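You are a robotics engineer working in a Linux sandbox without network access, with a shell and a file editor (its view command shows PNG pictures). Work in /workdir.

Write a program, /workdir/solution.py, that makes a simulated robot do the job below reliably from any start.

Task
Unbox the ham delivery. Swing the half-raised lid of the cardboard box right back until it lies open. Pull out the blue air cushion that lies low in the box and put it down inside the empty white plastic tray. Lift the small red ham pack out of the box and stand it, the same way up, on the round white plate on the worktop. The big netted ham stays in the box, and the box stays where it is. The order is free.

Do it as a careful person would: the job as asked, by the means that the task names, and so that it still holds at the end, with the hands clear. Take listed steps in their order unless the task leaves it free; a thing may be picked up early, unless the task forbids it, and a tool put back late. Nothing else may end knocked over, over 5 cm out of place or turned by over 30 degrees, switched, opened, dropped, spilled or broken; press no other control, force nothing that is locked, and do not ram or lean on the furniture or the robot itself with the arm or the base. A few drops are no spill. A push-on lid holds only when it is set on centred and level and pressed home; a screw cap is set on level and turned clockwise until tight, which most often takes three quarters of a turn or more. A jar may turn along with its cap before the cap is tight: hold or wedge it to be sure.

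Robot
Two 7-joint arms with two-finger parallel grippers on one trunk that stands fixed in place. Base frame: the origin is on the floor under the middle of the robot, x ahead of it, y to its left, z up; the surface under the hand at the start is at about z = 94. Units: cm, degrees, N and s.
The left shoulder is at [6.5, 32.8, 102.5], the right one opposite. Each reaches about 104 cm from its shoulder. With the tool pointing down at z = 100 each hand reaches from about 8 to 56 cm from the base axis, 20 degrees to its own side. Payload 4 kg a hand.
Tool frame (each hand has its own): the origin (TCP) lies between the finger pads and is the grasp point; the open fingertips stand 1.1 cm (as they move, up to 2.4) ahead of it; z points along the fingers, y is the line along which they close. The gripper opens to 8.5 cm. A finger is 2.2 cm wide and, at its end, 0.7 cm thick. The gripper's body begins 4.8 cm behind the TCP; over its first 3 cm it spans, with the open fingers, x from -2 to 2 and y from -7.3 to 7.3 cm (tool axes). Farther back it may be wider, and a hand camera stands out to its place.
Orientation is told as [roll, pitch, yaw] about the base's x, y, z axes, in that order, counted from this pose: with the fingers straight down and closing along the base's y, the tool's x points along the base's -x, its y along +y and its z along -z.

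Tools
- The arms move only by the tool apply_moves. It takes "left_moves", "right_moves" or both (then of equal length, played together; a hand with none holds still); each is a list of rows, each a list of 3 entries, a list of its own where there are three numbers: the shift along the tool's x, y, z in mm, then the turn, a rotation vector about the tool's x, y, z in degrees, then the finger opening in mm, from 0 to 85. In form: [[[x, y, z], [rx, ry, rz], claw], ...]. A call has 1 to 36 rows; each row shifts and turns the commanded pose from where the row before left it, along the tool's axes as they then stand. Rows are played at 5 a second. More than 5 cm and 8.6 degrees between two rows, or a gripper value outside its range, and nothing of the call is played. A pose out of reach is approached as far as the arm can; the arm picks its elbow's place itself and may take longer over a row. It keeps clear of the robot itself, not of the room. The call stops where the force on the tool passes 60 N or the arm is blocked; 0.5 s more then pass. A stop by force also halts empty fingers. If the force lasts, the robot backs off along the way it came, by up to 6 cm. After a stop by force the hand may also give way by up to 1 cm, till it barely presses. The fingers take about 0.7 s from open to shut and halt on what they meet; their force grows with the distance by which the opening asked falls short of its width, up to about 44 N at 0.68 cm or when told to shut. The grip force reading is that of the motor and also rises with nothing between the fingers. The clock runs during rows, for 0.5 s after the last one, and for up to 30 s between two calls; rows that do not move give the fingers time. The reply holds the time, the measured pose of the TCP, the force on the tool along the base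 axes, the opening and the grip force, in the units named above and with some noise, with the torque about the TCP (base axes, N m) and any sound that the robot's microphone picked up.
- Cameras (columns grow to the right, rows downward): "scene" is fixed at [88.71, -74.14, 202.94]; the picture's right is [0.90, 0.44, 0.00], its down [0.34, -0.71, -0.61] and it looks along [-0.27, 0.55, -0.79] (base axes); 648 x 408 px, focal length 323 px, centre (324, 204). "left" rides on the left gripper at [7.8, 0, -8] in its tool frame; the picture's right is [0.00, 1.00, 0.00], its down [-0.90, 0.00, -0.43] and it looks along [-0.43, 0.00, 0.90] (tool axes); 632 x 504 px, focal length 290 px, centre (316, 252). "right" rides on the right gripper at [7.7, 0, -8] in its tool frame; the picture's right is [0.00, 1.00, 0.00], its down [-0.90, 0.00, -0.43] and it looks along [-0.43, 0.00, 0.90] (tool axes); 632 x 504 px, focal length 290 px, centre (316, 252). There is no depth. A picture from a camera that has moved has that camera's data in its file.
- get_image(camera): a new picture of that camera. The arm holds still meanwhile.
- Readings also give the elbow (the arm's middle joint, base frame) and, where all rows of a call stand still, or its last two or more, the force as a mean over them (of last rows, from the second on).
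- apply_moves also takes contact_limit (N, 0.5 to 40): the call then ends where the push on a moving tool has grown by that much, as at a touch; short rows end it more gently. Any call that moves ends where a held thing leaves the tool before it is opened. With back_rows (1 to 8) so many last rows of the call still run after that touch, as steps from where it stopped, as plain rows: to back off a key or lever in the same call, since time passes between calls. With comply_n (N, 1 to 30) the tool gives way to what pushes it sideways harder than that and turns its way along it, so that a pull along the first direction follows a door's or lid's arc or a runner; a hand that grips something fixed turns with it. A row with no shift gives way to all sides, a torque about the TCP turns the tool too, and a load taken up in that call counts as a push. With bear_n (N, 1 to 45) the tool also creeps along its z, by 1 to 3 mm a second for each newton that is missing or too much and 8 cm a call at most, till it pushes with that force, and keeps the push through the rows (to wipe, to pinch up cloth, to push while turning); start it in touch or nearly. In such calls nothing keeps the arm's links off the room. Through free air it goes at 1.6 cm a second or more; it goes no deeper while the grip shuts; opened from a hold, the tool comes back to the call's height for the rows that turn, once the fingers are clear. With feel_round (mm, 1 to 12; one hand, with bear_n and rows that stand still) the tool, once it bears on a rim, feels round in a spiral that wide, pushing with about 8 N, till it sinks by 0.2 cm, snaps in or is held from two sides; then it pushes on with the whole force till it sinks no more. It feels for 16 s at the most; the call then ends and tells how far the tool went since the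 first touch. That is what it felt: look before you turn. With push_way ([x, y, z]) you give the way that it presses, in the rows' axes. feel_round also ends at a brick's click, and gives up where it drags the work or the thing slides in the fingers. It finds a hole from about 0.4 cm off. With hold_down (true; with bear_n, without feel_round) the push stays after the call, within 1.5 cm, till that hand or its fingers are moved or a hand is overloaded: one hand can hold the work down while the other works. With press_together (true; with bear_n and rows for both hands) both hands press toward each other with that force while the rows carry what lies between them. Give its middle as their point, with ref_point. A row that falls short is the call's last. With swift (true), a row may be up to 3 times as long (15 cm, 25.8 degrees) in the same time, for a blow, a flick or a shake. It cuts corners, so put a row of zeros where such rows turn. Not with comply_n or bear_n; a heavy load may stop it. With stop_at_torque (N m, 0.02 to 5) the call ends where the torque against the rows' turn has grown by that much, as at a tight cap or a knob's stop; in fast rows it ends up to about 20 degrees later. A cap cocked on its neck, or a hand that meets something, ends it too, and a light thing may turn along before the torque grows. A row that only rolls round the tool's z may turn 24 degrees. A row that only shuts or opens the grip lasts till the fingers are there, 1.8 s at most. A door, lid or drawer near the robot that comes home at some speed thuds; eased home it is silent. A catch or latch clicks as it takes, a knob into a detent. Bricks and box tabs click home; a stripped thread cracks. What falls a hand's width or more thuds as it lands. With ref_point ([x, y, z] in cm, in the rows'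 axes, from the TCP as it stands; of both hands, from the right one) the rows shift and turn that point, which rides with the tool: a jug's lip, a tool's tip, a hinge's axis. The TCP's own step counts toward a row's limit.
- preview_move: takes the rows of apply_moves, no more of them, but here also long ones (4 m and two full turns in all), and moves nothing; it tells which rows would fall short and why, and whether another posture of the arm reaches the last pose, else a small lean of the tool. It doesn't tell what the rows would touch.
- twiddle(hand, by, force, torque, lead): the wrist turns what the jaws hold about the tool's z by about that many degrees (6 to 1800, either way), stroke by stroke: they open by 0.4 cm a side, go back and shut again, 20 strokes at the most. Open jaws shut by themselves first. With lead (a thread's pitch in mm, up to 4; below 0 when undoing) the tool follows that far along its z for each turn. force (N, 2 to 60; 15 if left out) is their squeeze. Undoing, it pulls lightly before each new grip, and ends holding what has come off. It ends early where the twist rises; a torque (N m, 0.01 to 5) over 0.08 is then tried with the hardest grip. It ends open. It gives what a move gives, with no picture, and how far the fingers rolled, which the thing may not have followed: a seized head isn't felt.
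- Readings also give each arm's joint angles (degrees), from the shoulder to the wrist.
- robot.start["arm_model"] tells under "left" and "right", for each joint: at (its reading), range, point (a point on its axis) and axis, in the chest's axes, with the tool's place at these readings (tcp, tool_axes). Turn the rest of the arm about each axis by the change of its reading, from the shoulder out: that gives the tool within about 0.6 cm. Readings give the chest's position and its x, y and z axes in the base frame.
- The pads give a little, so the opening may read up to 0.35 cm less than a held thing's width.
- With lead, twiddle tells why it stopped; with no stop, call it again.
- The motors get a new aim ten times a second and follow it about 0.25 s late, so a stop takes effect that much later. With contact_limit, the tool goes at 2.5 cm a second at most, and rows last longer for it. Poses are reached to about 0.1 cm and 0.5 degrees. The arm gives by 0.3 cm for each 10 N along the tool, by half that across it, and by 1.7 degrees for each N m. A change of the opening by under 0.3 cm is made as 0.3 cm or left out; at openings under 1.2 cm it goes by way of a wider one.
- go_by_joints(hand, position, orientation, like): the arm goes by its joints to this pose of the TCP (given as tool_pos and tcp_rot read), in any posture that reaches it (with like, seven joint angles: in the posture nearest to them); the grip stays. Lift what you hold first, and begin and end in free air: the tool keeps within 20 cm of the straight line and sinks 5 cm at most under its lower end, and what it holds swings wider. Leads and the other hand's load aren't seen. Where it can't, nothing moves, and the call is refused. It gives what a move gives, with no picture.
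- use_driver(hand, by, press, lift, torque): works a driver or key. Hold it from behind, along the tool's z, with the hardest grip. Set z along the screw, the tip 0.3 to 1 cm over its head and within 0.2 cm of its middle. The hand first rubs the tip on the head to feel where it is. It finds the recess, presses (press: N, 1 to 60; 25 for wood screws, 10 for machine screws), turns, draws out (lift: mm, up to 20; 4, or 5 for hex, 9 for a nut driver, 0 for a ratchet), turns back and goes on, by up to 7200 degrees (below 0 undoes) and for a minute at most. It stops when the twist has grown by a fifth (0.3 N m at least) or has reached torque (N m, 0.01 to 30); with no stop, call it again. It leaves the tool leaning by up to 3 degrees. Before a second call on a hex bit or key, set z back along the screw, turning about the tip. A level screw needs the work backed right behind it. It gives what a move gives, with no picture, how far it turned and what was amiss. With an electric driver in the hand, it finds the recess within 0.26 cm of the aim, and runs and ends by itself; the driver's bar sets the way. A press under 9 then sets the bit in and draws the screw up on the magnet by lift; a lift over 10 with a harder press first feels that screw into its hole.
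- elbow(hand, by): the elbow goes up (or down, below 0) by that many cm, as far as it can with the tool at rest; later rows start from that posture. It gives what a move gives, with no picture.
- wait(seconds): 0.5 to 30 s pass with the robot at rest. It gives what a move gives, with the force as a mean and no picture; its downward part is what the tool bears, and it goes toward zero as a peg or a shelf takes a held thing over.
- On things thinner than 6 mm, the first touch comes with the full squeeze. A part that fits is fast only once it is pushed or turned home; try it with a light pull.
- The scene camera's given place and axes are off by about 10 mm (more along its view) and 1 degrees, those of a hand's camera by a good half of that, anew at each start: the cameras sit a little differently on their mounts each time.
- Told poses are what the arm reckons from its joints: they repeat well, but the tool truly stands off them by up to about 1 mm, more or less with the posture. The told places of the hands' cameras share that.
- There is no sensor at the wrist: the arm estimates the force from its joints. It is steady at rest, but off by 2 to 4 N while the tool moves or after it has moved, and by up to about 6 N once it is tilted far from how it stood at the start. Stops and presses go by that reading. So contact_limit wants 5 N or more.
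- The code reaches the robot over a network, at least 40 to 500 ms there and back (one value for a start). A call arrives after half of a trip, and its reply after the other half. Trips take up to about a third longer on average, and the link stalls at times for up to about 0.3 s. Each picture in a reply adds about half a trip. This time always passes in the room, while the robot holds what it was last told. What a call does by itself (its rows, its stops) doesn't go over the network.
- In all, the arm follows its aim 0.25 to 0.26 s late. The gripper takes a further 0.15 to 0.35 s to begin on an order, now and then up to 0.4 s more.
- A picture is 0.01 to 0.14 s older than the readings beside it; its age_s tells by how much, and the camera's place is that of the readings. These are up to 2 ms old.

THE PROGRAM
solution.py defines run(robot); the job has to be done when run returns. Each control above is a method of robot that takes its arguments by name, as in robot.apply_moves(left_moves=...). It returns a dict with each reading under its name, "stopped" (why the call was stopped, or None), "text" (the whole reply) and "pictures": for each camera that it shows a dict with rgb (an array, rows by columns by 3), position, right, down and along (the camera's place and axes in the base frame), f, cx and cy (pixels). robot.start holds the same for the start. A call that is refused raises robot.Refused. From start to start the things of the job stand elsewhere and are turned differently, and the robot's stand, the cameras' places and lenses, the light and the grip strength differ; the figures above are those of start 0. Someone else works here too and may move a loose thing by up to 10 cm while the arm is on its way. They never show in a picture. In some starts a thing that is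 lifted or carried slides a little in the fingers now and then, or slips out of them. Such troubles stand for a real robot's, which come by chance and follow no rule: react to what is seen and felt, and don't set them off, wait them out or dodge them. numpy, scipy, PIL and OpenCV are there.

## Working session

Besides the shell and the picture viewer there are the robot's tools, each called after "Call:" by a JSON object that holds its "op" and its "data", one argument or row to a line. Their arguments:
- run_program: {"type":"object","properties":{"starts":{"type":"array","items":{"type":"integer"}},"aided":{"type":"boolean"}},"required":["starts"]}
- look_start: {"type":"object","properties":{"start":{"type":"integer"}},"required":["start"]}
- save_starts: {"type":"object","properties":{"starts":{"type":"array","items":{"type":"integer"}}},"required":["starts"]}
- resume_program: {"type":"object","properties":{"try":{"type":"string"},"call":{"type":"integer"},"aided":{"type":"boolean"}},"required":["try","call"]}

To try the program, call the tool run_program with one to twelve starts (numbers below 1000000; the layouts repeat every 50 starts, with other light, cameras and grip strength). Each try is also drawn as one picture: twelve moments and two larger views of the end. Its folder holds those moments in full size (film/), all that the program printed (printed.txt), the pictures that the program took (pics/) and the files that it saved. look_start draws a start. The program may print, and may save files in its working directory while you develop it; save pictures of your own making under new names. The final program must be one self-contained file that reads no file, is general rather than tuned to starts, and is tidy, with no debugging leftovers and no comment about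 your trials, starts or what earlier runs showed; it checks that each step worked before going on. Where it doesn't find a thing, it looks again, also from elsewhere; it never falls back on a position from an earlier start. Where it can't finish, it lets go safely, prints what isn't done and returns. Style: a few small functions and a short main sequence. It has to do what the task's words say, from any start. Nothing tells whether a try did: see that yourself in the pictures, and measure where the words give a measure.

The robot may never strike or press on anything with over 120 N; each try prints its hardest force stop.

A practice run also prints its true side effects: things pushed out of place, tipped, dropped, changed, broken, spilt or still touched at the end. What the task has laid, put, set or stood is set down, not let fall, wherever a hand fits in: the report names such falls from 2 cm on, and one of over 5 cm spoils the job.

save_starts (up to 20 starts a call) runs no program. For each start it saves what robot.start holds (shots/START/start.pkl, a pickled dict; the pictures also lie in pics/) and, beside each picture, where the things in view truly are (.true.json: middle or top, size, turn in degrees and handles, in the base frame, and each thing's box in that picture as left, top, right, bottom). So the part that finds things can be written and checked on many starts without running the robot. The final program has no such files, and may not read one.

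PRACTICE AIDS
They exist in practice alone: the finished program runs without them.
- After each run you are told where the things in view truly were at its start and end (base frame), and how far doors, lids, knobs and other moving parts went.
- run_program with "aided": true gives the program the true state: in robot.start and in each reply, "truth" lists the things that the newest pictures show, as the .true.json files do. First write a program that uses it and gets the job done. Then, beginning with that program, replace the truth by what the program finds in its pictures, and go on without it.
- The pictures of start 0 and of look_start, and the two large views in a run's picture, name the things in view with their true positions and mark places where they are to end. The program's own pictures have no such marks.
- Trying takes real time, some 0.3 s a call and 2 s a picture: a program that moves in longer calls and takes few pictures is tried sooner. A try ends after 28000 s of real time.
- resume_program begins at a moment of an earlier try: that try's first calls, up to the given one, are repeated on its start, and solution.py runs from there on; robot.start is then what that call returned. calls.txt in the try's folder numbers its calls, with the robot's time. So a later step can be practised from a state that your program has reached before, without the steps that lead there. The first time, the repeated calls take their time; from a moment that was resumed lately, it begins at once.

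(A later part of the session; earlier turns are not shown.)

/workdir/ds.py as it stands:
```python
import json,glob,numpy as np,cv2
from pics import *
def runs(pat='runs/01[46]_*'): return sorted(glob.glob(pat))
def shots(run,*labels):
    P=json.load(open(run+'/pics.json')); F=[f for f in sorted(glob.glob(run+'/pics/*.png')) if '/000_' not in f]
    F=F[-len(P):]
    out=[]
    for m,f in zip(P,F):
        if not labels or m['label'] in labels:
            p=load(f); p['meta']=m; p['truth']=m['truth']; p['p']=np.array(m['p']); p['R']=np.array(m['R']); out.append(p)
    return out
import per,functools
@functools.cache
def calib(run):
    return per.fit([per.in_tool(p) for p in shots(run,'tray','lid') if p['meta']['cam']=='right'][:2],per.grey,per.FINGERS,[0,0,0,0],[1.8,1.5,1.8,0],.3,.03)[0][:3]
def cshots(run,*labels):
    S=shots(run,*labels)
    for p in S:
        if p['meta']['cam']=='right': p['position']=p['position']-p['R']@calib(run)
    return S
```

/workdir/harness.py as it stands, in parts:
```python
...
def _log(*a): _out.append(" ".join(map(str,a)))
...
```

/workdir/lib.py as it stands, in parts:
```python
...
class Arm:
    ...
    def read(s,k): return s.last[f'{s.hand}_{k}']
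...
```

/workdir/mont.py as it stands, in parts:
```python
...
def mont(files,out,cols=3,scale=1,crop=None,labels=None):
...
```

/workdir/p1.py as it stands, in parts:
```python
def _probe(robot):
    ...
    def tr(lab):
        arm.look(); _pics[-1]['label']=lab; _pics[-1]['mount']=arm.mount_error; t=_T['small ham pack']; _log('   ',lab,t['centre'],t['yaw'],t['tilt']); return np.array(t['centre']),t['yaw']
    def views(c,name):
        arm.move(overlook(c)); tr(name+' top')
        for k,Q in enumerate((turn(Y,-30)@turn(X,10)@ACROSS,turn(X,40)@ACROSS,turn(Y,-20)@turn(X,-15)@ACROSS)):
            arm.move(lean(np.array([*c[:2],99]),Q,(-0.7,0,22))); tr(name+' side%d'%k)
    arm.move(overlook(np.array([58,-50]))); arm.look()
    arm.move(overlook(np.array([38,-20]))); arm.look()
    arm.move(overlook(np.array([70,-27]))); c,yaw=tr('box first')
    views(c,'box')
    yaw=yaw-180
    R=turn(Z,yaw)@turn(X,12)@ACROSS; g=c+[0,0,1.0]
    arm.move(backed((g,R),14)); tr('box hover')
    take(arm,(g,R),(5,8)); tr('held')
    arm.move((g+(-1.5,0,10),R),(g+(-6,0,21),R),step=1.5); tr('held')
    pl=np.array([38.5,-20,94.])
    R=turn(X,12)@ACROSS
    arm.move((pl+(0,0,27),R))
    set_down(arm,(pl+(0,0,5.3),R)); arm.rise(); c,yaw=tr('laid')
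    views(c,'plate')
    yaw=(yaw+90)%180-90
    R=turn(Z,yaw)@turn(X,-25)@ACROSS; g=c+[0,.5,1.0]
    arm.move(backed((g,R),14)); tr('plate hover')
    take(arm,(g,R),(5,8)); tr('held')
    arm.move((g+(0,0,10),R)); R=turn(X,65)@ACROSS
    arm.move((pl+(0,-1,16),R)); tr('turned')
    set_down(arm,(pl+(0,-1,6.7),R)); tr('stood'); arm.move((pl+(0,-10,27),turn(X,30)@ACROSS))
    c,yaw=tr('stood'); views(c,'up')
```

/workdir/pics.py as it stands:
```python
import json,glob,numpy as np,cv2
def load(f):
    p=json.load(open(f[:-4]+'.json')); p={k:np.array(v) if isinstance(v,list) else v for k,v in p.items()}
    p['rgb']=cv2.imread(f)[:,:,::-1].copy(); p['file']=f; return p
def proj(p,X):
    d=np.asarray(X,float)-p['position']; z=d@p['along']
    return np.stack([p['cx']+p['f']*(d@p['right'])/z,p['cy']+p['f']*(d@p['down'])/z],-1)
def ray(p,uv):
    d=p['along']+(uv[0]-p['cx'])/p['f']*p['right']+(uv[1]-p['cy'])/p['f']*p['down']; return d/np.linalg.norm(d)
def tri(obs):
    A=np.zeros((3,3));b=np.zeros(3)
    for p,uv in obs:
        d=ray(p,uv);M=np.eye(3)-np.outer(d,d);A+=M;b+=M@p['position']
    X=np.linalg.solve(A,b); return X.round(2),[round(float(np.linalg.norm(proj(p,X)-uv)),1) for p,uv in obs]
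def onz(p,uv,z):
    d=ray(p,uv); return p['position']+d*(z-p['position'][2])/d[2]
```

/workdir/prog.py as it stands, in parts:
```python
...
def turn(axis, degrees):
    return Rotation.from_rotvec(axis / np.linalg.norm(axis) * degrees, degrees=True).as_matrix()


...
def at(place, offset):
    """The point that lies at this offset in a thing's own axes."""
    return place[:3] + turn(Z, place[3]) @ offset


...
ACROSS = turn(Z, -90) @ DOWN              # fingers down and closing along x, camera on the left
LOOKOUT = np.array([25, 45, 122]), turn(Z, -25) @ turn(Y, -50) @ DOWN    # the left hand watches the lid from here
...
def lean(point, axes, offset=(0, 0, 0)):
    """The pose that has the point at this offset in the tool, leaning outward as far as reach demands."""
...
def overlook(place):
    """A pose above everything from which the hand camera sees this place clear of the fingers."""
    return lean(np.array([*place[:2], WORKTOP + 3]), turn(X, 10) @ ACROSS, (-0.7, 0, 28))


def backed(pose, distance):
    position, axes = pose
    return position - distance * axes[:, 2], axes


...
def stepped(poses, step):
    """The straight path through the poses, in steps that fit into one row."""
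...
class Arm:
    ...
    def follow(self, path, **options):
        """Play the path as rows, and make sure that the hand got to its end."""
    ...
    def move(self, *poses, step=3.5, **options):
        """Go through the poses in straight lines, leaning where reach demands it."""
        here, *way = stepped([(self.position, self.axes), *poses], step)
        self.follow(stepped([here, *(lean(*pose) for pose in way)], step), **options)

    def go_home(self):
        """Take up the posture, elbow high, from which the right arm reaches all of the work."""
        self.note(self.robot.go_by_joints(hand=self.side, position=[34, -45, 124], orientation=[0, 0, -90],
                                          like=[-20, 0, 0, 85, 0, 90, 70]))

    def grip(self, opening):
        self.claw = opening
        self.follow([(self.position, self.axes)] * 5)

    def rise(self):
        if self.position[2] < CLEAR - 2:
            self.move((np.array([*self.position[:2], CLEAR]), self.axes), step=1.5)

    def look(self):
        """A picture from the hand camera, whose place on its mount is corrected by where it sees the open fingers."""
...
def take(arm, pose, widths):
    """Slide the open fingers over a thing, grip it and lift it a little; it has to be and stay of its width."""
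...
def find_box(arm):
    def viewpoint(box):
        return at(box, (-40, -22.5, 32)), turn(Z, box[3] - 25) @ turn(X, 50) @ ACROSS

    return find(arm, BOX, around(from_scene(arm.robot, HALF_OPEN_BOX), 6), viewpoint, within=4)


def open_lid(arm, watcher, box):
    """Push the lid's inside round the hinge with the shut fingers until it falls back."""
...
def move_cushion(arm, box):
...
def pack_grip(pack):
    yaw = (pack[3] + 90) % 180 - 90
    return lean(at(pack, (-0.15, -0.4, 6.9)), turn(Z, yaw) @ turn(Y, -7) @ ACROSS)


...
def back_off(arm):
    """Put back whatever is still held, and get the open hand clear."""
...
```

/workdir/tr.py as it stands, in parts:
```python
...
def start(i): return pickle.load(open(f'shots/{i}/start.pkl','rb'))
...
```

Call:
{"op": "resume_program", "data": {
  "try": "014_start6",
  "call": 50,
  "aided": true
}}

```text
start 6: the program crashed; ended at 127 s after 18 calls; force stops 0; side effects: box is still touched; ham tip was dropped, not set down; small ham pack was let fall 18 cm into its place; picture: runs/022_start6/film.png
truly, at the start (base frame, cm): box lid middle [81.8, -8.4, 123.2], turned to 70.6 degrees (shut 0.0, open 197.0); small ham pack middle [71.8, -28.6, 100.0], turned 90.0 degrees; side plate middle [38.5, -20.0, 95.0], turned 90.0 degrees; short air cushion middle [55.0, -18.5, 100.1]; cutlery tray middle [58.1, -49.9, 96.0], turned -5.0 degrees; far side flap middle [49.8, -13.7, 120.8], turned to 19.5 degrees (shut 0.0, open 80.0); far tuck tab middle [48.8, -20.8, 139.3], turned to 24.0 degrees (shut 0.0, open 80.0)
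truly, at the end (base frame, cm): box lid middle [81.8, 11.6, 103.6], turned to 198.3 degrees (shut 0.0, open 197.0); small ham pack middle [62.4, -26.6, 100.0], turned 88.0 degrees; side plate middle [38.5, -20.0, 95.0], turned 90.0 degrees; short air cushion middle [62.2, -50.5, 98.3]; cutlery tray middle [58.1, -49.9, 96.0], turned -5.0 degrees; cardboard box middle [81.8, -18.7, 101.1], turned 90.0 degrees; netted ham middle [80.9, -14.9, 100.6], turned 90.0 degrees; far tuck tab middle [48.8, 31.8, 103.7], turned to 24.0 degrees (shut 0.0, open 80.0); delivery note middle [87.7, -52.3, 94.3], its own corners [[92.8, -59.7, 94.2], [92.8, -59.7, 94.2], [92.8, -59.7, 94.1], [92.8, -59.7, 94.2]], 27% lying open; clear document bag middle [89.2, -52.3, 94.2], its own corners [[79.3, -43.0, 94.1], [79.8, -62.0, 94.1], [98.4, -61.5, 94.3], [97.9, -42.6, 94.3]], 100% lying open; far side flap middle [49.8, 13.0, 109.3], turned to 19.5 degrees (shut 0.0, open 80.0)
truly, parts that move: box lid turns from 0 (shut) to 197 (open) degrees: 70.6 at the start, 70.6 to 198.3 on the way, 198.3 at the end; far side flap turns from 0 (shut) to 80 (open) degrees: 19.5 at the start, 19.5 to 19.5 on the way, 19.5 at the end; far tuck tab turns from 0 (shut) to 80 (open) degrees: 24 at the start, 24 to 24 on the way, 24 at the end
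Traceback (most recent call last):
  File "solution.py", line 477, in run
    try: (globals().get('_probe') or _run)(_Robot(robot))
         ~~~~~~~~~~~~~~~~~~~~~~~~~~~~~~~~~^^^^^^^^^^^^^^^
  File "solution.py", line 496, in _probe
    take(arm,(g,R),(5,8)); tr('held')
    ~~~~^^^^^^^^^^^^^^^^^
  File "solution.py", line 288, in take
    arm.move(pose, step=1, contact_limit=8)
    ~~~~~~~~^^^^^^^^^^^^^^^^^^^^^^^^^^^^^^^
  File "solution.py", line 446, in _mv
    try: return _move(s,*poses,**k)
                ~~~~~^^^^^^^^^^^^^^
  File "solution.py", line 225, in move
    self.follow(stepped([here, *(lean(*pose) for pose in way)], step), **options)
    ~~~~~~~~~~~^^^^^^^^^^^^^^^^^^^^^^^^^^^^^^^^^^^^^^^^^^^^^^^^^^^^^^^^^^^^^^^^^^
  File "solution.py", line 218, in follow
    self.note(self.robot.apply_moves(**{f"{self.side}_moves": rows[first:first + 36]}, **options))
    ~~~~~~~~~^^^^^^^^^^^^^^^^^^^^^^^^^^^^^^^^^^^^^^^^^^^^^^^^^^^^^^^^^^^^^^^^^^^^^^^^^^^^^^^^^^^^^
  File "solution.py", line 441, in _nt
    def _nt(s,r): s.reply=r; _arms[s.side]=s; _note(s,r)
                                              ~~~~~^^^^^
  File "solution.py", line 207, in note
    raise Setback(reply["stopped"])
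<run_path>.Setback: stopped in row 4 (right hand): the force on the tool changed by as much as was asked; the commanded pose now lies on the row's line, as far along as the tool got
```

```bash
cd /workdir && sed 's/ q=\[[^]]*\]//' runs/022_start6/log.txt | cut -c1-130 | head -24; cat runs/022_start6/calls.txt | tail -22 | head -8; ls runs/022_start6/film
```

```text
t=101.2 r p=[52.9, -52.4, 124.4] e=0.1 r=[10.0, 7.0, -88.0] F=[0.3, 1.1, -0.3] gap=8.51 
t=104.3 r p=[38.1, -24.1, 124.4] e=0.3 r=[0.0, 9.0, -90.0] F=[0.0, -0.5, -0.9] gap=8.51 
t=108.0 r p=[63.8, -31.7, 123.8] e=0.1 r=[13.0, 11.0, -88.0] F=[-0.7, 0.7, 0.6] gap=8.51 
    box first [62.4, -26.6, 100.0] 88.0 0
t=110.7 r p=[58.6, -31.2, 124.3] e=0.0 r=[8.0, 10.0, -88.0] F=[0.1, -0.1, -0.2] gap=8.51 
    box top [62.4, -26.6, 100.0] 88.0 0
t=113.7 r p=[51.5, -29.8, 117.9] e=0.0 r=[30.0, 9.0, -85.0] F=[0.7, 0.9, -0.8] gap=8.51 
    box side0 [62.4, -26.6, 100.0] 88.0 0
t=116.7 r p=[61.6, -40.2, 116.2] e=0.1 r=[4.0, 40.0, -87.0] F=[-0.7, 0.6, 0.4] gap=8.51 
    box side1 [62.4, -26.6, 100.0] 88.0 0
t=119.4 r p=[55.2, -20.3, 118.8] e=0.1 r=[21.0, -14.0, -96.0] F=[0.5, -0.6, -1.4] gap=8.51 
    box side2 [62.4, -26.6, 100.0] 88.0 0
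t=123.1 r p=[59.5, -26.5, 114.7] e=0.0 r=[0.0, 12.0, 178.0] F=[0.7, 1.2, 0.3] gap=8.51 
    box hover [62.4, -26.6, 100.0] 88.0 0
t=124.6 r p=[61.1, -26.5, 106.8] e=0.1 r=[0.0, 12.0, 178.0] F=[0.0, 0.7, 0.3] gap=8.51 
   SETBACK stopped in row 4 (right hand): the force on the tool changed by as much as was asked; the commanded pose now lies on th
t=126.6 r p=[61.7, -26.4, 104.6] e=3.7 r=[0.0, 12.0, 178.0] F=[0.2, 1.9, 0.3] gap=8.48 !! stopped in row 4 (right hand): the force
Traceback (most recent call last):
  File "solution.py", line 477, in run
    try: (globals().get('_probe') or _run)(_Robot(robot))
         ~~~~~~~~~~~~~~~~~~~~~~~~~~~~~~~~~^^^^^^^^^^^^^^^
  File "solution.py", line 496, in _probe
    take(arm,(g,R),(5,8)); tr('held')
    ~~~~^^^^^^^^^^^^^^^^^
47 94.2 s apply_moves
48 97.0 s apply_moves
49 97.2 s get_image
50 98.9 s apply_moves
51 101.2 s apply_moves
52 101.3 s get_image
53 104.3 s apply_moves
54 104.5 s get_image
00_91s.png
01_97s.png
02_97s.png
03_104s.png
04_104s.png
05_111s.png
06_111s.png
07_117s.png
08_117s.png
09_123s.png
10_123s.png
11_127s.png
```

```bash
cd /workdir && grep -n " 88\.\| 8[0-7]\." runs/021_start6/calls.txt; python - <<'EOF'
s=open('p1.py').read()
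s=s.replace("""    views(c,'box')
""","""    views(c,'upbox')
    g=c+[0,-.2,1.5]; R=turn(X,17)@turn(Y,-7)@ACROSS
    arm.move(backed((g,R),12)); take(arm,(g,R),(5,8))
    arm.move((g+(-3,3,6),turn(X,-25)@turn(Y,-7)@ACROSS),step=1); arm.grip(85); arm.rise()
    c,yaw=tr('dropped')
    if _T['small ham pack']['tilt']<45: return
    views(c,'box')
""").replace("yaw=yaw-180","yaw=(yaw+90)%180-90")
open('p1.py','w').write(s)
EOF
cat prog.py harness.py p1.py > solution.py
```

```text
33:33 83.2 s apply_moves
34:34 83.3 s get_image
35:35 85.0 s apply_moves
36:36 85.1 s get_image
37:37 88.2 s apply_moves
38:38 88.3 s get_image
```

Call:
{"op": "resume_program", "data": {
  "try": "021_start6",
  "call": 37,
  "aided": true
}}

```text
start 6: the program crashed; ended at 141 s after 35 calls; force stops 0; side effects: ham tip tipped; box is still touched; ham tip was dropped, not set down; small ham pack was let fall 8 cm into its place; picture: runs/023_start6/film.png
truly, at the start (base frame, cm): box lid middle [81.8, -8.4, 123.2], turned to 70.6 degrees (shut 0.0, open 197.0); small ham pack middle [71.8, -28.6, 100.0], turned 90.0 degrees; side plate middle [38.5, -20.0, 95.0], turned 90.0 degrees; short air cushion middle [55.0, -18.5, 100.1]; cutlery tray middle [58.1, -49.9, 96.0], turned -5.0 degrees; far side flap middle [49.8, -13.7, 120.8], turned to 19.5 degrees (shut 0.0, open 80.0); far tuck tab middle [48.8, -20.8, 139.3], turned to 24.0 degrees (shut 0.0, open 80.0)
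truly, at the end (base frame, cm): box lid middle [81.8, 11.6, 103.6], turned to 198.3 degrees (shut 0.0, open 197.0); small ham pack middle [72.7, -26.3, 97.7], turned 170.0 degrees; side plate middle [38.5, -20.0, 95.0], turned 90.0 degrees; short air cushion middle [62.8, -48.1, 97.3]; cutlery tray middle [58.1, -49.9, 96.0], turned -5.0 degrees; cardboard box middle [81.8, -18.7, 101.1], turned 90.0 degrees; netted ham middle [80.9, -14.9, 100.6], turned 90.0 degrees; delivery note middle [87.7, -52.3, 94.3], its own corners [[92.8, -59.7, 94.2], [92.8, -59.7, 94.2], [92.8, -59.7, 94.1], [92.8, -59.7, 94.2]], 27% lying open; clear document bag middle [89.2, -52.3, 94.2], its own corners [[79.3, -43.0, 94.1], [79.8, -62.0, 94.1], [98.4, -61.5, 94.3], [97.9, -42.6, 94.3]], 100% lying open; far tuck tab middle [48.8, 31.8, 103.7], turned to 24.0 degrees (shut 0.0, open 80.0); far side flap middle [49.8, 13.0, 109.3], turned to 19.5 degrees (shut 0.0, open 80.0)
truly, parts that move: box lid turns from 0 (shut) to 197 (open) degrees: 70.6 at the start, 70.6 to 198.3 on the way, 198.3 at the end; far side flap turns from 0 (shut) to 80 (open) degrees: 19.5 at the start, 19.5 to 19.5 on the way, 19.5 at the end; far tuck tab turns from 0 (shut) to 80 (open) degrees: 24 at the start, 24 to 24 on the way, 24 at the end; front flap turns from 90 (shut) to 21 (open) degrees: 22 at the start, 22 to 22 on the way, 22 at the end
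Traceback (most recent call last):
  File "solution.py", line 477, in run
    try: (globals().get('_probe') or _run)(_Robot(robot))
         ~~~~~~~~~~~~~~~~~~~~~~~~~~~~~~~~~^^^^^^^^^^^^^^^
  File "solution.py", line 502, in _probe
    take(arm,(g,R),(5,8)); tr('held')
    ~~~~^^^^^^^^^^^^^^^^^
  File "solution.py", line 288, in take
    arm.move(pose, step=1, contact_limit=8)
    ~~~~~~~~^^^^^^^^^^^^^^^^^^^^^^^^^^^^^^^
  File "solution.py", line 446, in _mv
    try: return _move(s,*poses,**k)
                ~~~~~^^^^^^^^^^^^^^
  File "solution.py", line 225, in move
    self.follow(stepped([here, *(lean(*pose) for pose in way)], step), **options)
    ~~~~~~~~~~~^^^^^^^^^^^^^^^^^^^^^^^^^^^^^^^^^^^^^^^^^^^^^^^^^^^^^^^^^^^^^^^^^^
  File "solution.py", line 218, in follow
    self.note(self.robot.apply_moves(**{f"{self.side}_moves": rows[first:first + 36]}, **options))
    ~~~~~~~~~^^^^^^^^^^^^^^^^^^^^^^^^^^^^^^^^^^^^^^^^^^^^^^^^^^^^^^^^^^^^^^^^^^^^^^^^^^^^^^^^^^^^^
  File "solution.py", line 441, in _nt
    def _nt(s,r): s.reply=r; _arms[s.side]=s; _note(s,r)
                                              ~~~~~^^^^^
  File "solution.py", line 207, in note
    raise Setback(reply["stopped"])
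<run_path>.Setback: stopped in row 6 (right hand): the force on the tool changed by as much as was asked; the commanded pose now lies on the row's line, as far along as the tool got
```

```bash
cd /workdir && sed 's/ q=\[[^]]*\]//' runs/023_start6/log.txt | cut -c1-130 | sed -n '13,40p'; python - <<'EOF'
from ds import *; from mont import mont
S=shots('runs/023_start6')[-6:]
mont([p['file'] for p in S],'tmp/m.png',3,.8,labels=[p['meta']['label'] for p in S])
EOF
```

```text
t=110.6 r p=[70.3, -32.2, 112.9] e=0.1 r=[8.0, 17.0, -89.0] F=[-0.9, -0.3, 0.8] gap=8.51 
t=111.6 r p=[71.1, -30.6, 107.3] e=0.1 r=[7.0, 17.0, -90.0] F=[-1.0, 0.8, -0.8] gap=8.51 
t=115.0 r p=[71.8, -28.7, 101.4] e=0.1 r=[7.0, 17.0, -90.0] F=[-1.3, 0.2, 0.9] gap=8.51 
t=117.0 grip 0 gap=7.01 F=[-1.3, 0.1, 0.5]
t=118.7 r p=[71.9, -28.3, 105.4] e=0.1 r=[7.0, 17.0, -90.0] F=[-0.2, -0.6, -4.2] gap=7.01 
t=120.8 r p=[68.8, -25.8, 107.6] e=0.1 r=[8.0, -25.0, -90.0] F=[0.6, -1.4, -3.4] gap=7.01 
t=122.7 grip 85 gap=8.51 F=[0.5, 0.5, 1.2]
t=125.1 r p=[68.7, -25.8, 121.0] e=0.0 r=[20.0, -23.0, -96.0] F=[1.0, 0.1, -2.0] gap=8.51 
    dropped [72.6, -26.3, 97.7] 170.0 95
t=127.4 r p=[65.5, -31.2, 123.7] e=0.1 r=[16.0, 11.0, -87.0] F=[-0.4, 0.1, 0.9] gap=8.51 
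    box top [72.6, -26.3, 97.7] 170.0 95
t=129.3 r p=[61.6, -29.4, 117.8] e=0.1 r=[30.0, 9.0, -85.0] F=[-0.1, -0.6, -0.5] gap=8.51 
    box side0 [72.6, -26.3, 97.7] 170.0 95
t=131.6 r p=[68.6, -40.3, 115.4] e=0.1 r=[19.0, 40.0, -78.0] F=[-1.4, 1.6, -1.9] gap=8.51 
    box side1 [72.6, -26.3, 97.7] 170.0 95
t=134.5 r p=[65.4, -20.0, 118.9] e=0.1 r=[21.0, -14.0, -95.0] F=[0.0, 0.0, -0.9] gap=8.51 
    box side2 [72.6, -26.3, 97.7] 170.0 95
t=136.5 r p=[72.0, -29.2, 112.3] e=0.1 r=[8.0, 14.0, -99.0] F=[-0.4, -0.5, -0.2] gap=8.51 
    box hover [72.6, -26.3, 97.7] 170.0 95
t=138.2 r p=[72.4, -27.4, 104.5] e=0.1 r=[-0.0, 12.0, -100.0] F=[-1.0, -0.1, -0.3] gap=8.51 
   SETBACK stopped in row 6 (right hand): the force on the tool changed by as much as was asked; the commanded pose now lies on th
t=140.9 r p=[72.6, -26.8, 101.0] e=2.3 r=[0.0, 12.0, -100.0] F=[0.0, 0.1, 0.4] gap=8.51 !! stopped in row 6 (right hand): the forc
Traceback (most recent call last):
  File "solution.py", line 477, in run
    try: (globals().get('_probe') or _run)(_Robot(robot))
         ~~~~~~~~~~~~~~~~~~~~~~~~~~~~~~~~~^^^^^^^^^^^^^^^
  File "solution.py", line 502, in _probe
    take(arm,(g,R),(5,8)); tr('held')
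```

View /workdir/tmp/m.png

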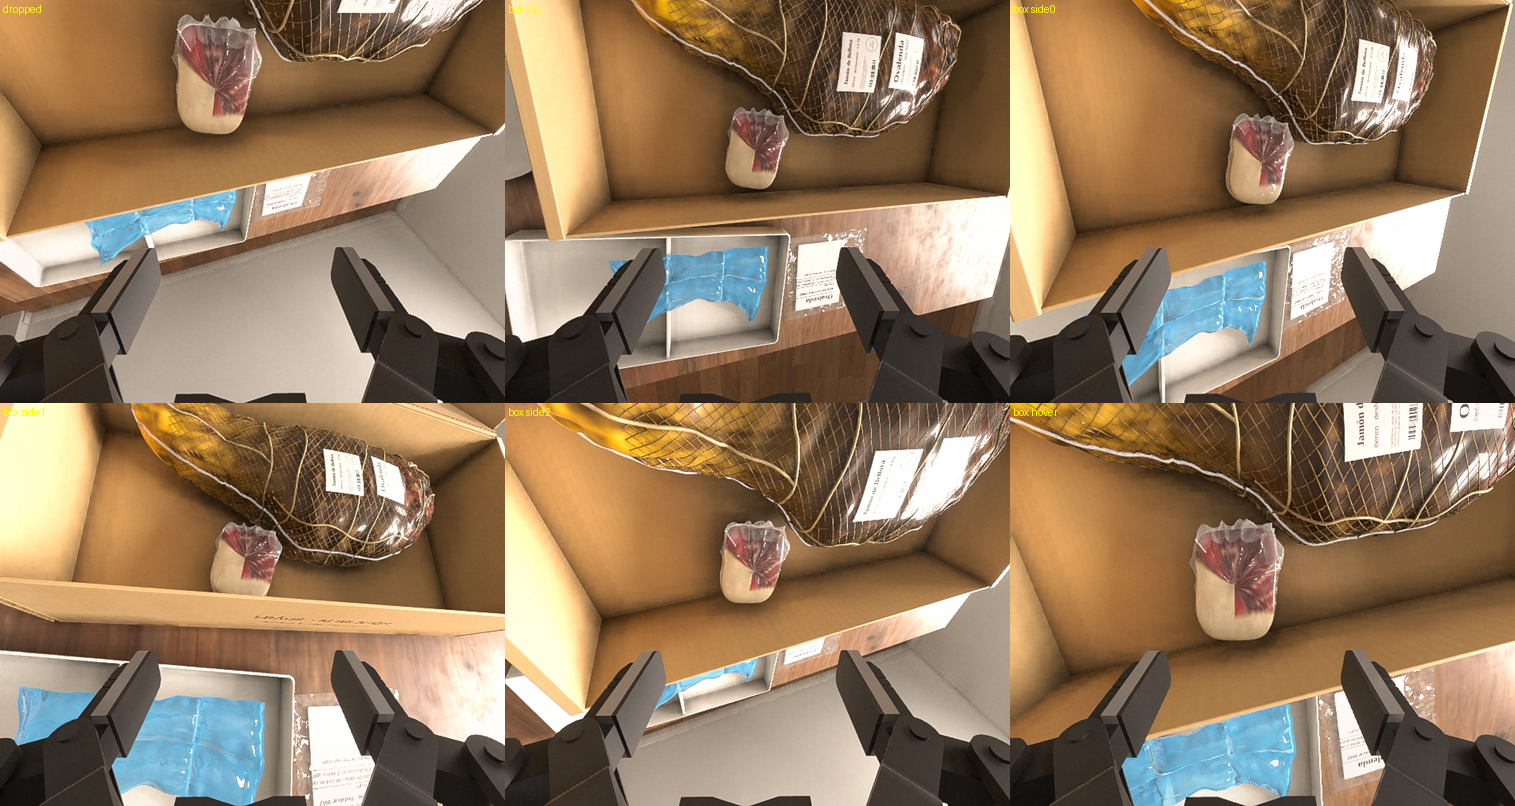

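```bash
cd /workdir && cat > p2.py <<'EOF'
def _probe(robot):
    arm,watcher=Arm(robot,'right'),Arm(robot,'left')
    watcher.follow(stepped([(watcher.position, watcher.axes), LOOKOUT], 3.5)); arm.go_home()
    box=find_box(arm); open_lid(arm,watcher,box); move_cushion(arm,box)
    rng=np.random.default_rng(int(abs(robot.start['pictures']['scene']['position'][0])*1000))
    def tr(lab):
        arm.look(); _pics[-1]['label']=lab; _pics[-1]['mount']=arm.mount_error; t=_T['small ham pack']; _log('   TR',lab,(np.array(t['centre'])-[*box[:2],94]).round(1),t['yaw'],t['tilt']); return np.array(t['centre']),t['yaw'],t['tilt']
    arm.move(overlook(at(box,(-12,-8,0)))); c,yaw,tilt=tr('first')
    for k in range(6):
        pack=np.array([*c[:2],94.4,yaw-90]); g,R=pack_grip(pack)
        try:
            arm.move(backed((g,R),11)); take(arm,(g,R),(5,8.4))
            h=rng.uniform(5,10); p=g+(-1.5*(h-4)/6,1,h)
            arm.move((p,R),step=1.5); arm.claw=85; arm.move((p+(-1,0,5),R),step=1.5); arm.rise()
        except Setback: back_off(arm)
        arm.move(overlook(at(box,(-12,-8,0)))); c,yaw,tilt=tr('dropped %.0f'%h)
        if tilt>30 or c[2]>103: break
    else: return
    arm.move(overlook(c)); tr('top')
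    for k,Q in enumerate((turn(Y,-25)@turn(X,-15)@ACROSS,turn(X,10)@ACROSS,turn(Z,40)@turn(X,10)@ACROSS)):
        arm.move(lean(np.array([*c[:2],99]),Q,(-0.7,0,20))); tr('side%d'%k)
EOF
cat prog.py harness.py p2.py > solution.py
```

```text
(no output)
```

Call:
{"op": "run_program", "data": {
  "starts": [100,101,102,103,104,105],
  "aided": true
}}

```text
start 100: the program ran to its end; ended at 113 s after 52 calls; force stops 0; side effects: ham tip tipped; ham tip was dropped, not set down; small ham pack was let fall 12 cm into its place; picture: runs/024_start100/film.png
truly, at the start (base frame, cm): box lid middle [81.8, 6.6, 123.2], turned to 70.6 degrees (shut 0.0, open 197.0); small ham pack middle [71.8, -13.6, 100.0], turned 90.0 degrees; side plate middle [37.0, -2.5, 95.0], turned 91.0 degrees; short air cushion middle [55.0, -3.5, 100.1]; cutlery tray middle [55.3, -43.7, 96.0], turned 7.0 degrees; far side flap middle [49.8, 1.3, 120.8], turned to 19.5 degrees (shut 0.0, open 80.0); far tuck tab middle [48.8, -5.8, 139.3], turned to 24.0 degrees (shut 0.0, open 80.0)
truly, at the end (base frame, cm): box lid middle [81.8, 26.6, 103.6], turned to 198.3 degrees (shut 0.0, open 197.0); small ham pack middle [76.0, -13.5, 98.0], turned 119.0 degrees; side plate middle [37.0, -2.5, 95.0], turned 91.0 degrees; short air cushion middle [59.5, -41.0, 97.3]; cutlery tray middle [55.3, -43.7, 96.0], turned 7.0 degrees; cardboard box middle [81.8, -3.7, 101.1], turned 90.0 degrees; netted ham middle [80.9, 0.1, 100.6], turned 90.0 degrees; far tuck tab middle [48.8, 46.8, 103.7], turned to 24.0 degrees (shut 0.0, open 80.0); far side flap middle [49.8, 28.0, 109.3], turned to 19.5 degrees (shut 0.0, open 80.0); delivery note middle [87.7,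 -37.3, 94.3], its own corners [[92.8, -44.7, 94.2], [92.8, -44.7, 94.2], [92.8, -44.7, 94.1], [92.8, -44.7, 94.2]], 27% lying open; clear document bag middle [89.2, -37.3, 94.2], its own corners [[79.3, -28.0, 94.1], [79.8, -47.0, 94.1], [98.4, -46.5, 94.3], [97.9, -27.6, 94.3]], 100% lying open
truly, parts that move: box lid turns from 0 (shut) to 197 (open) degrees: 70.6 at the start, 70.6 to 198.3 on the way, 198.3 at the end; far side flap turns from 0 (shut) to 80 (open) degrees: 19.5 at the start, 19.5 to 19.5 on the way, 19.5 at the end; far tuck tab turns from 0 (shut) to 80 (open) degrees: 24 at the start, 24 to 24 on the way, 24 at the end; front flap turns from 90 (shut) to 21 (open) degrees: 22 at the start, 22 to 22 on the way, 22 at the end

start 101: the program ran to its end; ended at 152 s after 82 calls; force stops 0; side effects: ham tip tipped; ham tip was dropped, not set down; small ham pack was let fall 11 cm into its place; picture: runs/024_start101/film.png
truly, at the start (base frame, cm): box lid middle [86.8, -3.4, 123.2], turned to 70.6 degrees (shut 0.0, open 197.0); small ham pack middle [76.8, -23.6, 100.0], turned 90.0 degrees; side plate middle [40.0, -18.2, 95.0], turned 90.0 degrees; short air cushion middle [60.0, -13.5, 100.1]; cutlery tray middle [61.0, -47.0, 96.0], turned -180.0 degrees; far side flap middle [54.8, -8.7, 120.8], turned to 19.5 degrees (shut 0.0, open 80.0); far tuck tab middle [53.8, -15.8, 139.3], turned to 24.0 degrees (shut 0.0, open 80.0)
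truly, at the end (base frame, cm): box lid middle [86.8, 16.6, 103.6], turned to 198.2 degrees (shut 0.0, open 197.0); small ham pack middle [62.9, -21.7, 97.7], turned 85.0 degrees; side plate middle [40.0, -18.2, 95.0], turned 90.0 degrees; short air cushion middle [65.4, -43.9, 97.4]; cutlery tray middle [61.0, -47.0, 96.0], turned -180.0 degrees; cardboard box middle [86.8, -13.7, 101.1], turned 90.0 degrees; far tuck tab middle [53.8, 36.8, 103.7], turned to 24.0 degrees (shut 0.0, open 80.0); netted ham middle [85.9, -9.9, 100.6], turned 90.0 degrees; far side flap middle [54.8, 18.0, 109.3], turned to 19.5 degrees (shut 0.0, open 80.0)
truly, parts that move: box lid turns from 0 (shut) to 197 (open) degrees: 70.6 at the start, 70.6 to 205.4 on the way, 198.2 at the end; far side flap turns from 0 (shut) to 80 (open) degrees: 19.5 at the start, 19.5 to 19.5 on the way, 19.5 at the end; far tuck tab turns from 0 (shut) to 80 (open) degrees: 24 at the start, 24 to 24 on the way, 24 at the end; front flap turns from 90 (shut) to 21 (open) degrees: 22 at the start, 22 to 22 on the way, 22 at the end

start 102: the program ran to its end; ended at 109 s after 52 calls; force stops 0; side effects: ham tip tipped; ham tip was dropped, not set down; small ham pack was let fall 12 cm into its place; picture: runs/024_start102/film.png
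truly, at the start (base frame, cm): box lid middle [81.8, -3.4, 123.2], turned to 70.6 degrees (shut 0.0, open 197.0); small ham pack middle [71.8, -23.6, 100.0], turned 90.0 degrees; side plate middle [38.5, -15.0, 95.0], turned 90.0 degrees; short air cushion middle [55.0, -13.5, 100.1]; cutlery tray middle [44.8, -48.3, 96.0], turned 162.0 degrees; far side flap middle [49.8, -8.7, 120.8], turned to 19.5 degrees (shut 0.0, open 80.0); far tuck tab middle [48.8, -15.8, 139.3], turned to 24.0 degrees (shut 0.0, open 80.0)
truly, at the end (base frame, cm): box lid middle [81.8, 16.6, 103.6], turned to 198.3 degrees (shut 0.0, open 197.0); small ham pack middle [69.0, -16.9, 97.9], turned 166.0 degrees; side plate middle [38.5, -15.0, 95.0], turned 90.0 degrees; short air cushion middle [49.7, -47.7, 97.4]; cutlery tray middle [44.8, -48.3, 96.0], turned 162.0 degrees; cardboard box middle [81.8, -13.7, 101.1], turned 90.0 degrees; netted ham middle [80.9, -9.9, 100.6], turned 90.0 degrees; far tuck tab middle [48.8, 36.8, 103.7], turned to 24.0 degrees (shut 0.0, open 80.0); far side flap middle [49.8, 18.0, 109.3], turned to 19.5 degrees (shut 0.0, open 80.0); delivery note middle [87.7, -47.3, 94.3], its own corners [[92.8, -54.7, 94.2], [92.8, -54.7, 94.2], [92.8, -54.7, 94.1], [92.8, -54.7, 94.2]], 27% lying open; clear document bag middle [89.2, -47.3, 94.2], its own corners [[79.3, -38.0, 94.1], [79.8, -57.0, 94.1], [98.4, -56.5, 94.3], [97.9, -37.6, 94.3]], 100% lying open
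truly, parts that move: box lid turns from 0 (shut) to 197 (open) degrees: 70.6 at the start, 70.6 to 198.3 on the way, 198.3 at the end; far side flap turns from 0 (shut) to 80 (open) degrees: 19.5 at the start, 19.5 to 19.5 on the way, 19.5 at the end; far tuck tab turns from 0 (shut) to 80 (open) degrees: 24 at the start, 24 to 24 on the way, 24 at the end; front flap turns from 90 (shut) to 21 (open) degrees: 22 at the start, 22 to 22 on the way, 22 at the end

start 103: the program ran to its end; ended at 138 s after 72 calls; force stops 0; side effects: ham tip tipped; ham tip was dropped, not set down; small ham pack was let fall 10 cm into its place; picture: runs/024_start103/film.png
truly, at the start (base frame, cm): box lid middle [81.8, 6.6, 123.2], turned to 70.6 degrees (shut 0.0, open 197.0); small ham pack middle [71.8, -13.6, 100.0], turned 90.0 degrees; side plate middle [37.4, -16.7, 95.0], turned -177.0 degrees; short air cushion middle [55.0, -3.5, 100.1]; cutlery tray middle [57.1, -44.4, 96.0], turned 4.0 degrees; far side flap middle [49.8, 1.3, 120.8], turned to 19.5 degrees (shut 0.0, open 80.0); far tuck tab middle [48.8, -5.8, 139.3], turned to 24.0 degrees (shut 0.0, open 80.0)
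truly, at the end (base frame, cm): box lid middle [81.8, 26.6, 103.6], turned to 198.2 degrees (shut 0.0, open 197.0); small ham pack middle [57.3, -12.7, 97.6], turned 92.0 degrees; side plate middle [37.4, -16.7, 95.0], turned -177.0 degrees; short air cushion middle [61.4, -41.2, 97.3]; cutlery tray middle [57.1, -44.4, 96.0], turned 4.0 degrees; far tuck tab middle [48.8, 46.8, 103.8], turned to 24.0 degrees (shut 0.0, open 80.0); far side flap middle [49.8, 28.0, 109.3], turned to 19.5 degrees (shut 0.0, open 80.0); cardboard box middle [81.8, -3.7, 101.1], turned 90.0 degrees; netted ham middle [80.9, 0.1, 100.6], turned 90.0 degrees; delivery note middle [87.7, -37.3, 94.3], its own corners [[92.8, -44.7, 94.2], [92.8, -44.7, 94.2], [92.8, -44.7, 94.1], [92.8, -44.7, 94.2]], 27% lying open
truly, parts that move: box lid turns from 0 (shut) to 197 (open) degrees: 70.6 at the start, 70.6 to 198.3 on the way, 198.2 at the end; far side flap turns from 0 (shut) to 80 (open) degrees: 19.5 at the start, 19.5 to 19.5 on the way, 19.5 at the end; far tuck tab turns from 0 (shut) to 80 (open) degrees: 24 at the start, 24 to 24 on the way, 24 at the end; front flap turns from 90 (shut) to 21 (open) degrees: 22 at the start, 22 to 22 on the way, 22 at the end

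start 104: the program ran to its end; ended at 136 s after 62 calls; force stops 0; side effects: ham tip tipped; ham tip was dropped, not set down; small ham pack was let fall 9 cm into its place; picture: runs/024_start104/film.png
truly, at the start (base frame, cm): box lid middle [81.8, -3.4, 123.2], turned to 70.6 degrees (shut 0.0, open 197.0); small ham pack middle [71.8, -23.6, 100.0], turned 90.0 degrees; side plate middle [38.5, -15.0, 95.0], turned 90.0 degrees; short air cushion middle [55.0, -13.5, 100.1]; cutlery tray middle [50.1, -54.1, 96.0], turned -177.0 degrees; far side flap middle [49.8, -8.7, 120.8], turned to 19.5 degrees (shut 0.0, open 80.0); far tuck tab middle [48.8, -15.8, 139.3], turned to 24.0 degrees (shut 0.0, open 80.0)
truly, at the end (base frame, cm): box lid middle [81.8, 16.6, 103.6], turned to 198.3 degrees (shut 0.0, open 197.0); small ham pack middle [62.4, -23.0, 97.6], turned 95.0 degrees; side plate middle [38.5, -15.0, 95.0], turned 90.0 degrees; short air cushion middle [54.4, -51.4, 97.4]; cutlery tray middle [50.1, -54.1, 96.0], turned -177.0 degrees; far tuck tab middle [48.8, 36.8, 103.7], turned to 24.0 degrees (shut 0.0, open 80.0); cardboard box middle [81.8, -13.7, 101.1], turned 90.0 degrees; netted ham middle [80.9, -9.9, 100.6], turned 90.0 degrees; far side flap middle [49.8, 18.0, 109.3], turned to 19.5 degrees (shut 0.0, open 80.0); delivery note middle [87.7, -47.3, 94.3], its own corners [[92.8, -54.7, 94.2], [92.8, -54.7, 94.2], [92.8, -54.7, 94.1], [92.8, -54.7, 94.2]], 27% lying open; clear document bag middle [89.2, -47.3, 94.2], its own corners [[79.3, -38.0, 94.1], [79.8, -57.0, 94.1], [98.4, -56.5, 94.3], [97.9, -37.6, 94.3]], 100% lying open
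truly, parts that move: box lid turns from 0 (shut) to 197 (open) degrees: 70.6 at the start, 70.6 to 198.3 on the way, 198.3 at the end; far side flap turns from 0 (shut) to 80 (open) degrees: 19.5 at the start, 19.5 to 19.5 on the way, 19.5 at the end; far tuck tab turns from 0 (shut) to 80 (open) degrees: 24 at the start, 24 to 24 on the way, 24 at the end; front flap turns from 90 (shut) to 21 (open) degrees: 22 at the start, 22 to 22 on the way, 22 at the end

start 105: the program ran to its end; ended at 103 s after 52 calls; force stops 0; side effects: ham tip tipped; ham tip was dropped, not set down; small ham pack was let fall 13 cm into its place; picture: runs/024_start105/film.png
truly, at the start (base frame, cm): box lid middle [81.8, -3.4, 123.2], turned to 70.6 degrees (shut 0.0, open 197.0); small ham pack middle [71.8, -23.6, 100.0], turned 90.0 degrees; side plate middle [34.6, -21.0, 95.0], turned -96.0 degrees; short air cushion middle [55.0, -13.5, 100.1]; cutlery tray middle [48.7, -52.2, 96.0], turned -173.0 degrees; far side flap middle [49.8, -8.7, 120.8], turned to 19.5 degrees (shut 0.0, open 80.0); far tuck tab middle [48.8, -15.8, 139.3], turned to 24.0 degrees (shut 0.0, open 80.0)
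truly, at the end (base frame, cm): box lid middle [81.8, 16.6, 103.6], turned to 198.3 degrees (shut 0.0, open 197.0); small ham pack middle [61.3, -23.0, 97.6], turned 89.0 degrees; side plate middle [34.6, -21.0, 95.0], turned -96.0 degrees; short air cushion middle [52.8, -49.3, 97.4]; cutlery tray middle [48.7, -52.2, 96.0], turned -173.0 degrees; far tuck tab middle [48.8, 36.8, 103.7], turned to 24.0 degrees (shut 0.0, open 80.0); cardboard box middle [81.8, -13.7, 101.1], turned 90.0 degrees; netted ham middle [80.9, -9.9, 100.6], turned 90.0 degrees; far side flap middle [49.8, 18.0, 109.3], turned to 19.5 degrees (shut 0.0, open 80.0); delivery note middle [87.7, -47.3, 94.3], its own corners [[92.8, -54.7, 94.2], [92.8, -54.7, 94.2], [92.8, -54.7, 94.1], [92.8, -54.7, 94.2]], 27% lying open; clear document bag middle [89.2, -47.3, 94.2], its own corners [[79.3, -38.0, 94.1], [79.8, -57.0, 94.1], [98.4, -56.5, 94.3], [97.9, -37.6, 94.3]], 100% lying open
truly, parts that move: box lid turns from 0 (shut) to 197 (open) degrees: 70.6 at the start, 70.6 to 198.3 on the way, 198.3 at the end; far side flap turns from 0 (shut) to 80 (open) degrees: 19.5 at the start, 19.5 to 19.5 on the way, 19.5 at the end; far tuck tab turns from 0 (shut) to 80 (open) degrees: 24 at the start, 24 to 24 on the way, 24 at the end; front flap turns from 90 (shut) to 21 (open) degrees: 22 at the start, 22 to 22 on the way, 22 at the end
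```

```bash
cd /workdir && for r in runs/024_*; do echo $r $(grep 'TR dropped' $r/log.txt | sed 's/ *TR dropped/|/'); done; python - <<'EOF'
from ds import *; from mont import mont
S=[shots(r,'top')[0] for r in runs('runs/024*')]
mont([p['file'] for p in S],'tmp/m.png',3,.85,crop=(60,30,560,330))
EOF
```

```text
runs/024_start100 | 10 [ -5.7 -10. 4. ] 119.0 91
runs/024_start101 | 8 [ -8.7 -11.6 6. ] 90.0 0 | 7 [-10.1 -11.9 6. ] 80.0 0 | 6 [-11.8 -11.7 6. ] 78.0 0 | 8 [-22. -9.3 3.7] 85.0 80
runs/024_start102 | 10 [-12.5 -4.1 3.9] 166.0 92
runs/024_start103 | 6 [-11.3 -10.3 6. ] 87.0 0 | 8 [-14.4 -9.9 6. ] 84.0 0 | 9 [-24.3 -9.1 3.6] 92.0 84
runs/024_start104 | 6 [-10.9 -10. 6. ] 84.0 0 | 7 [-19.3 -9.2 3.6] 95.0 84
runs/024_start105 | 10 [-18.9 -8.4 3.6] 89.0 84
```

View /workdir/tmp/m.png

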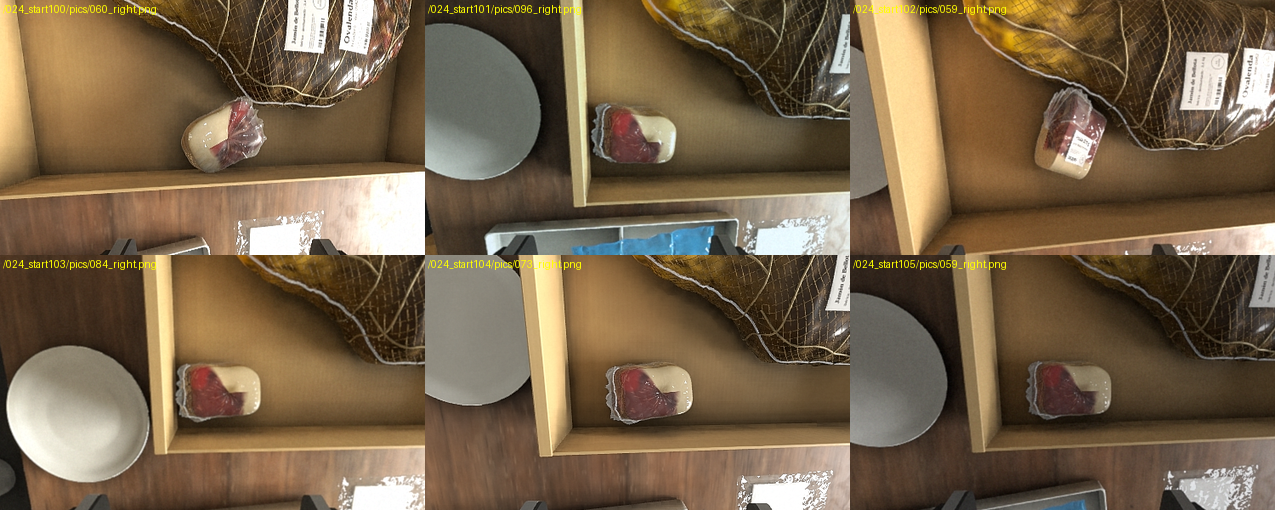

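```bash
cd /workdir && cat prog.py harness.py > solution.py && cp prog.py tmp/prog_v2.py
```

```text
(no output)
```

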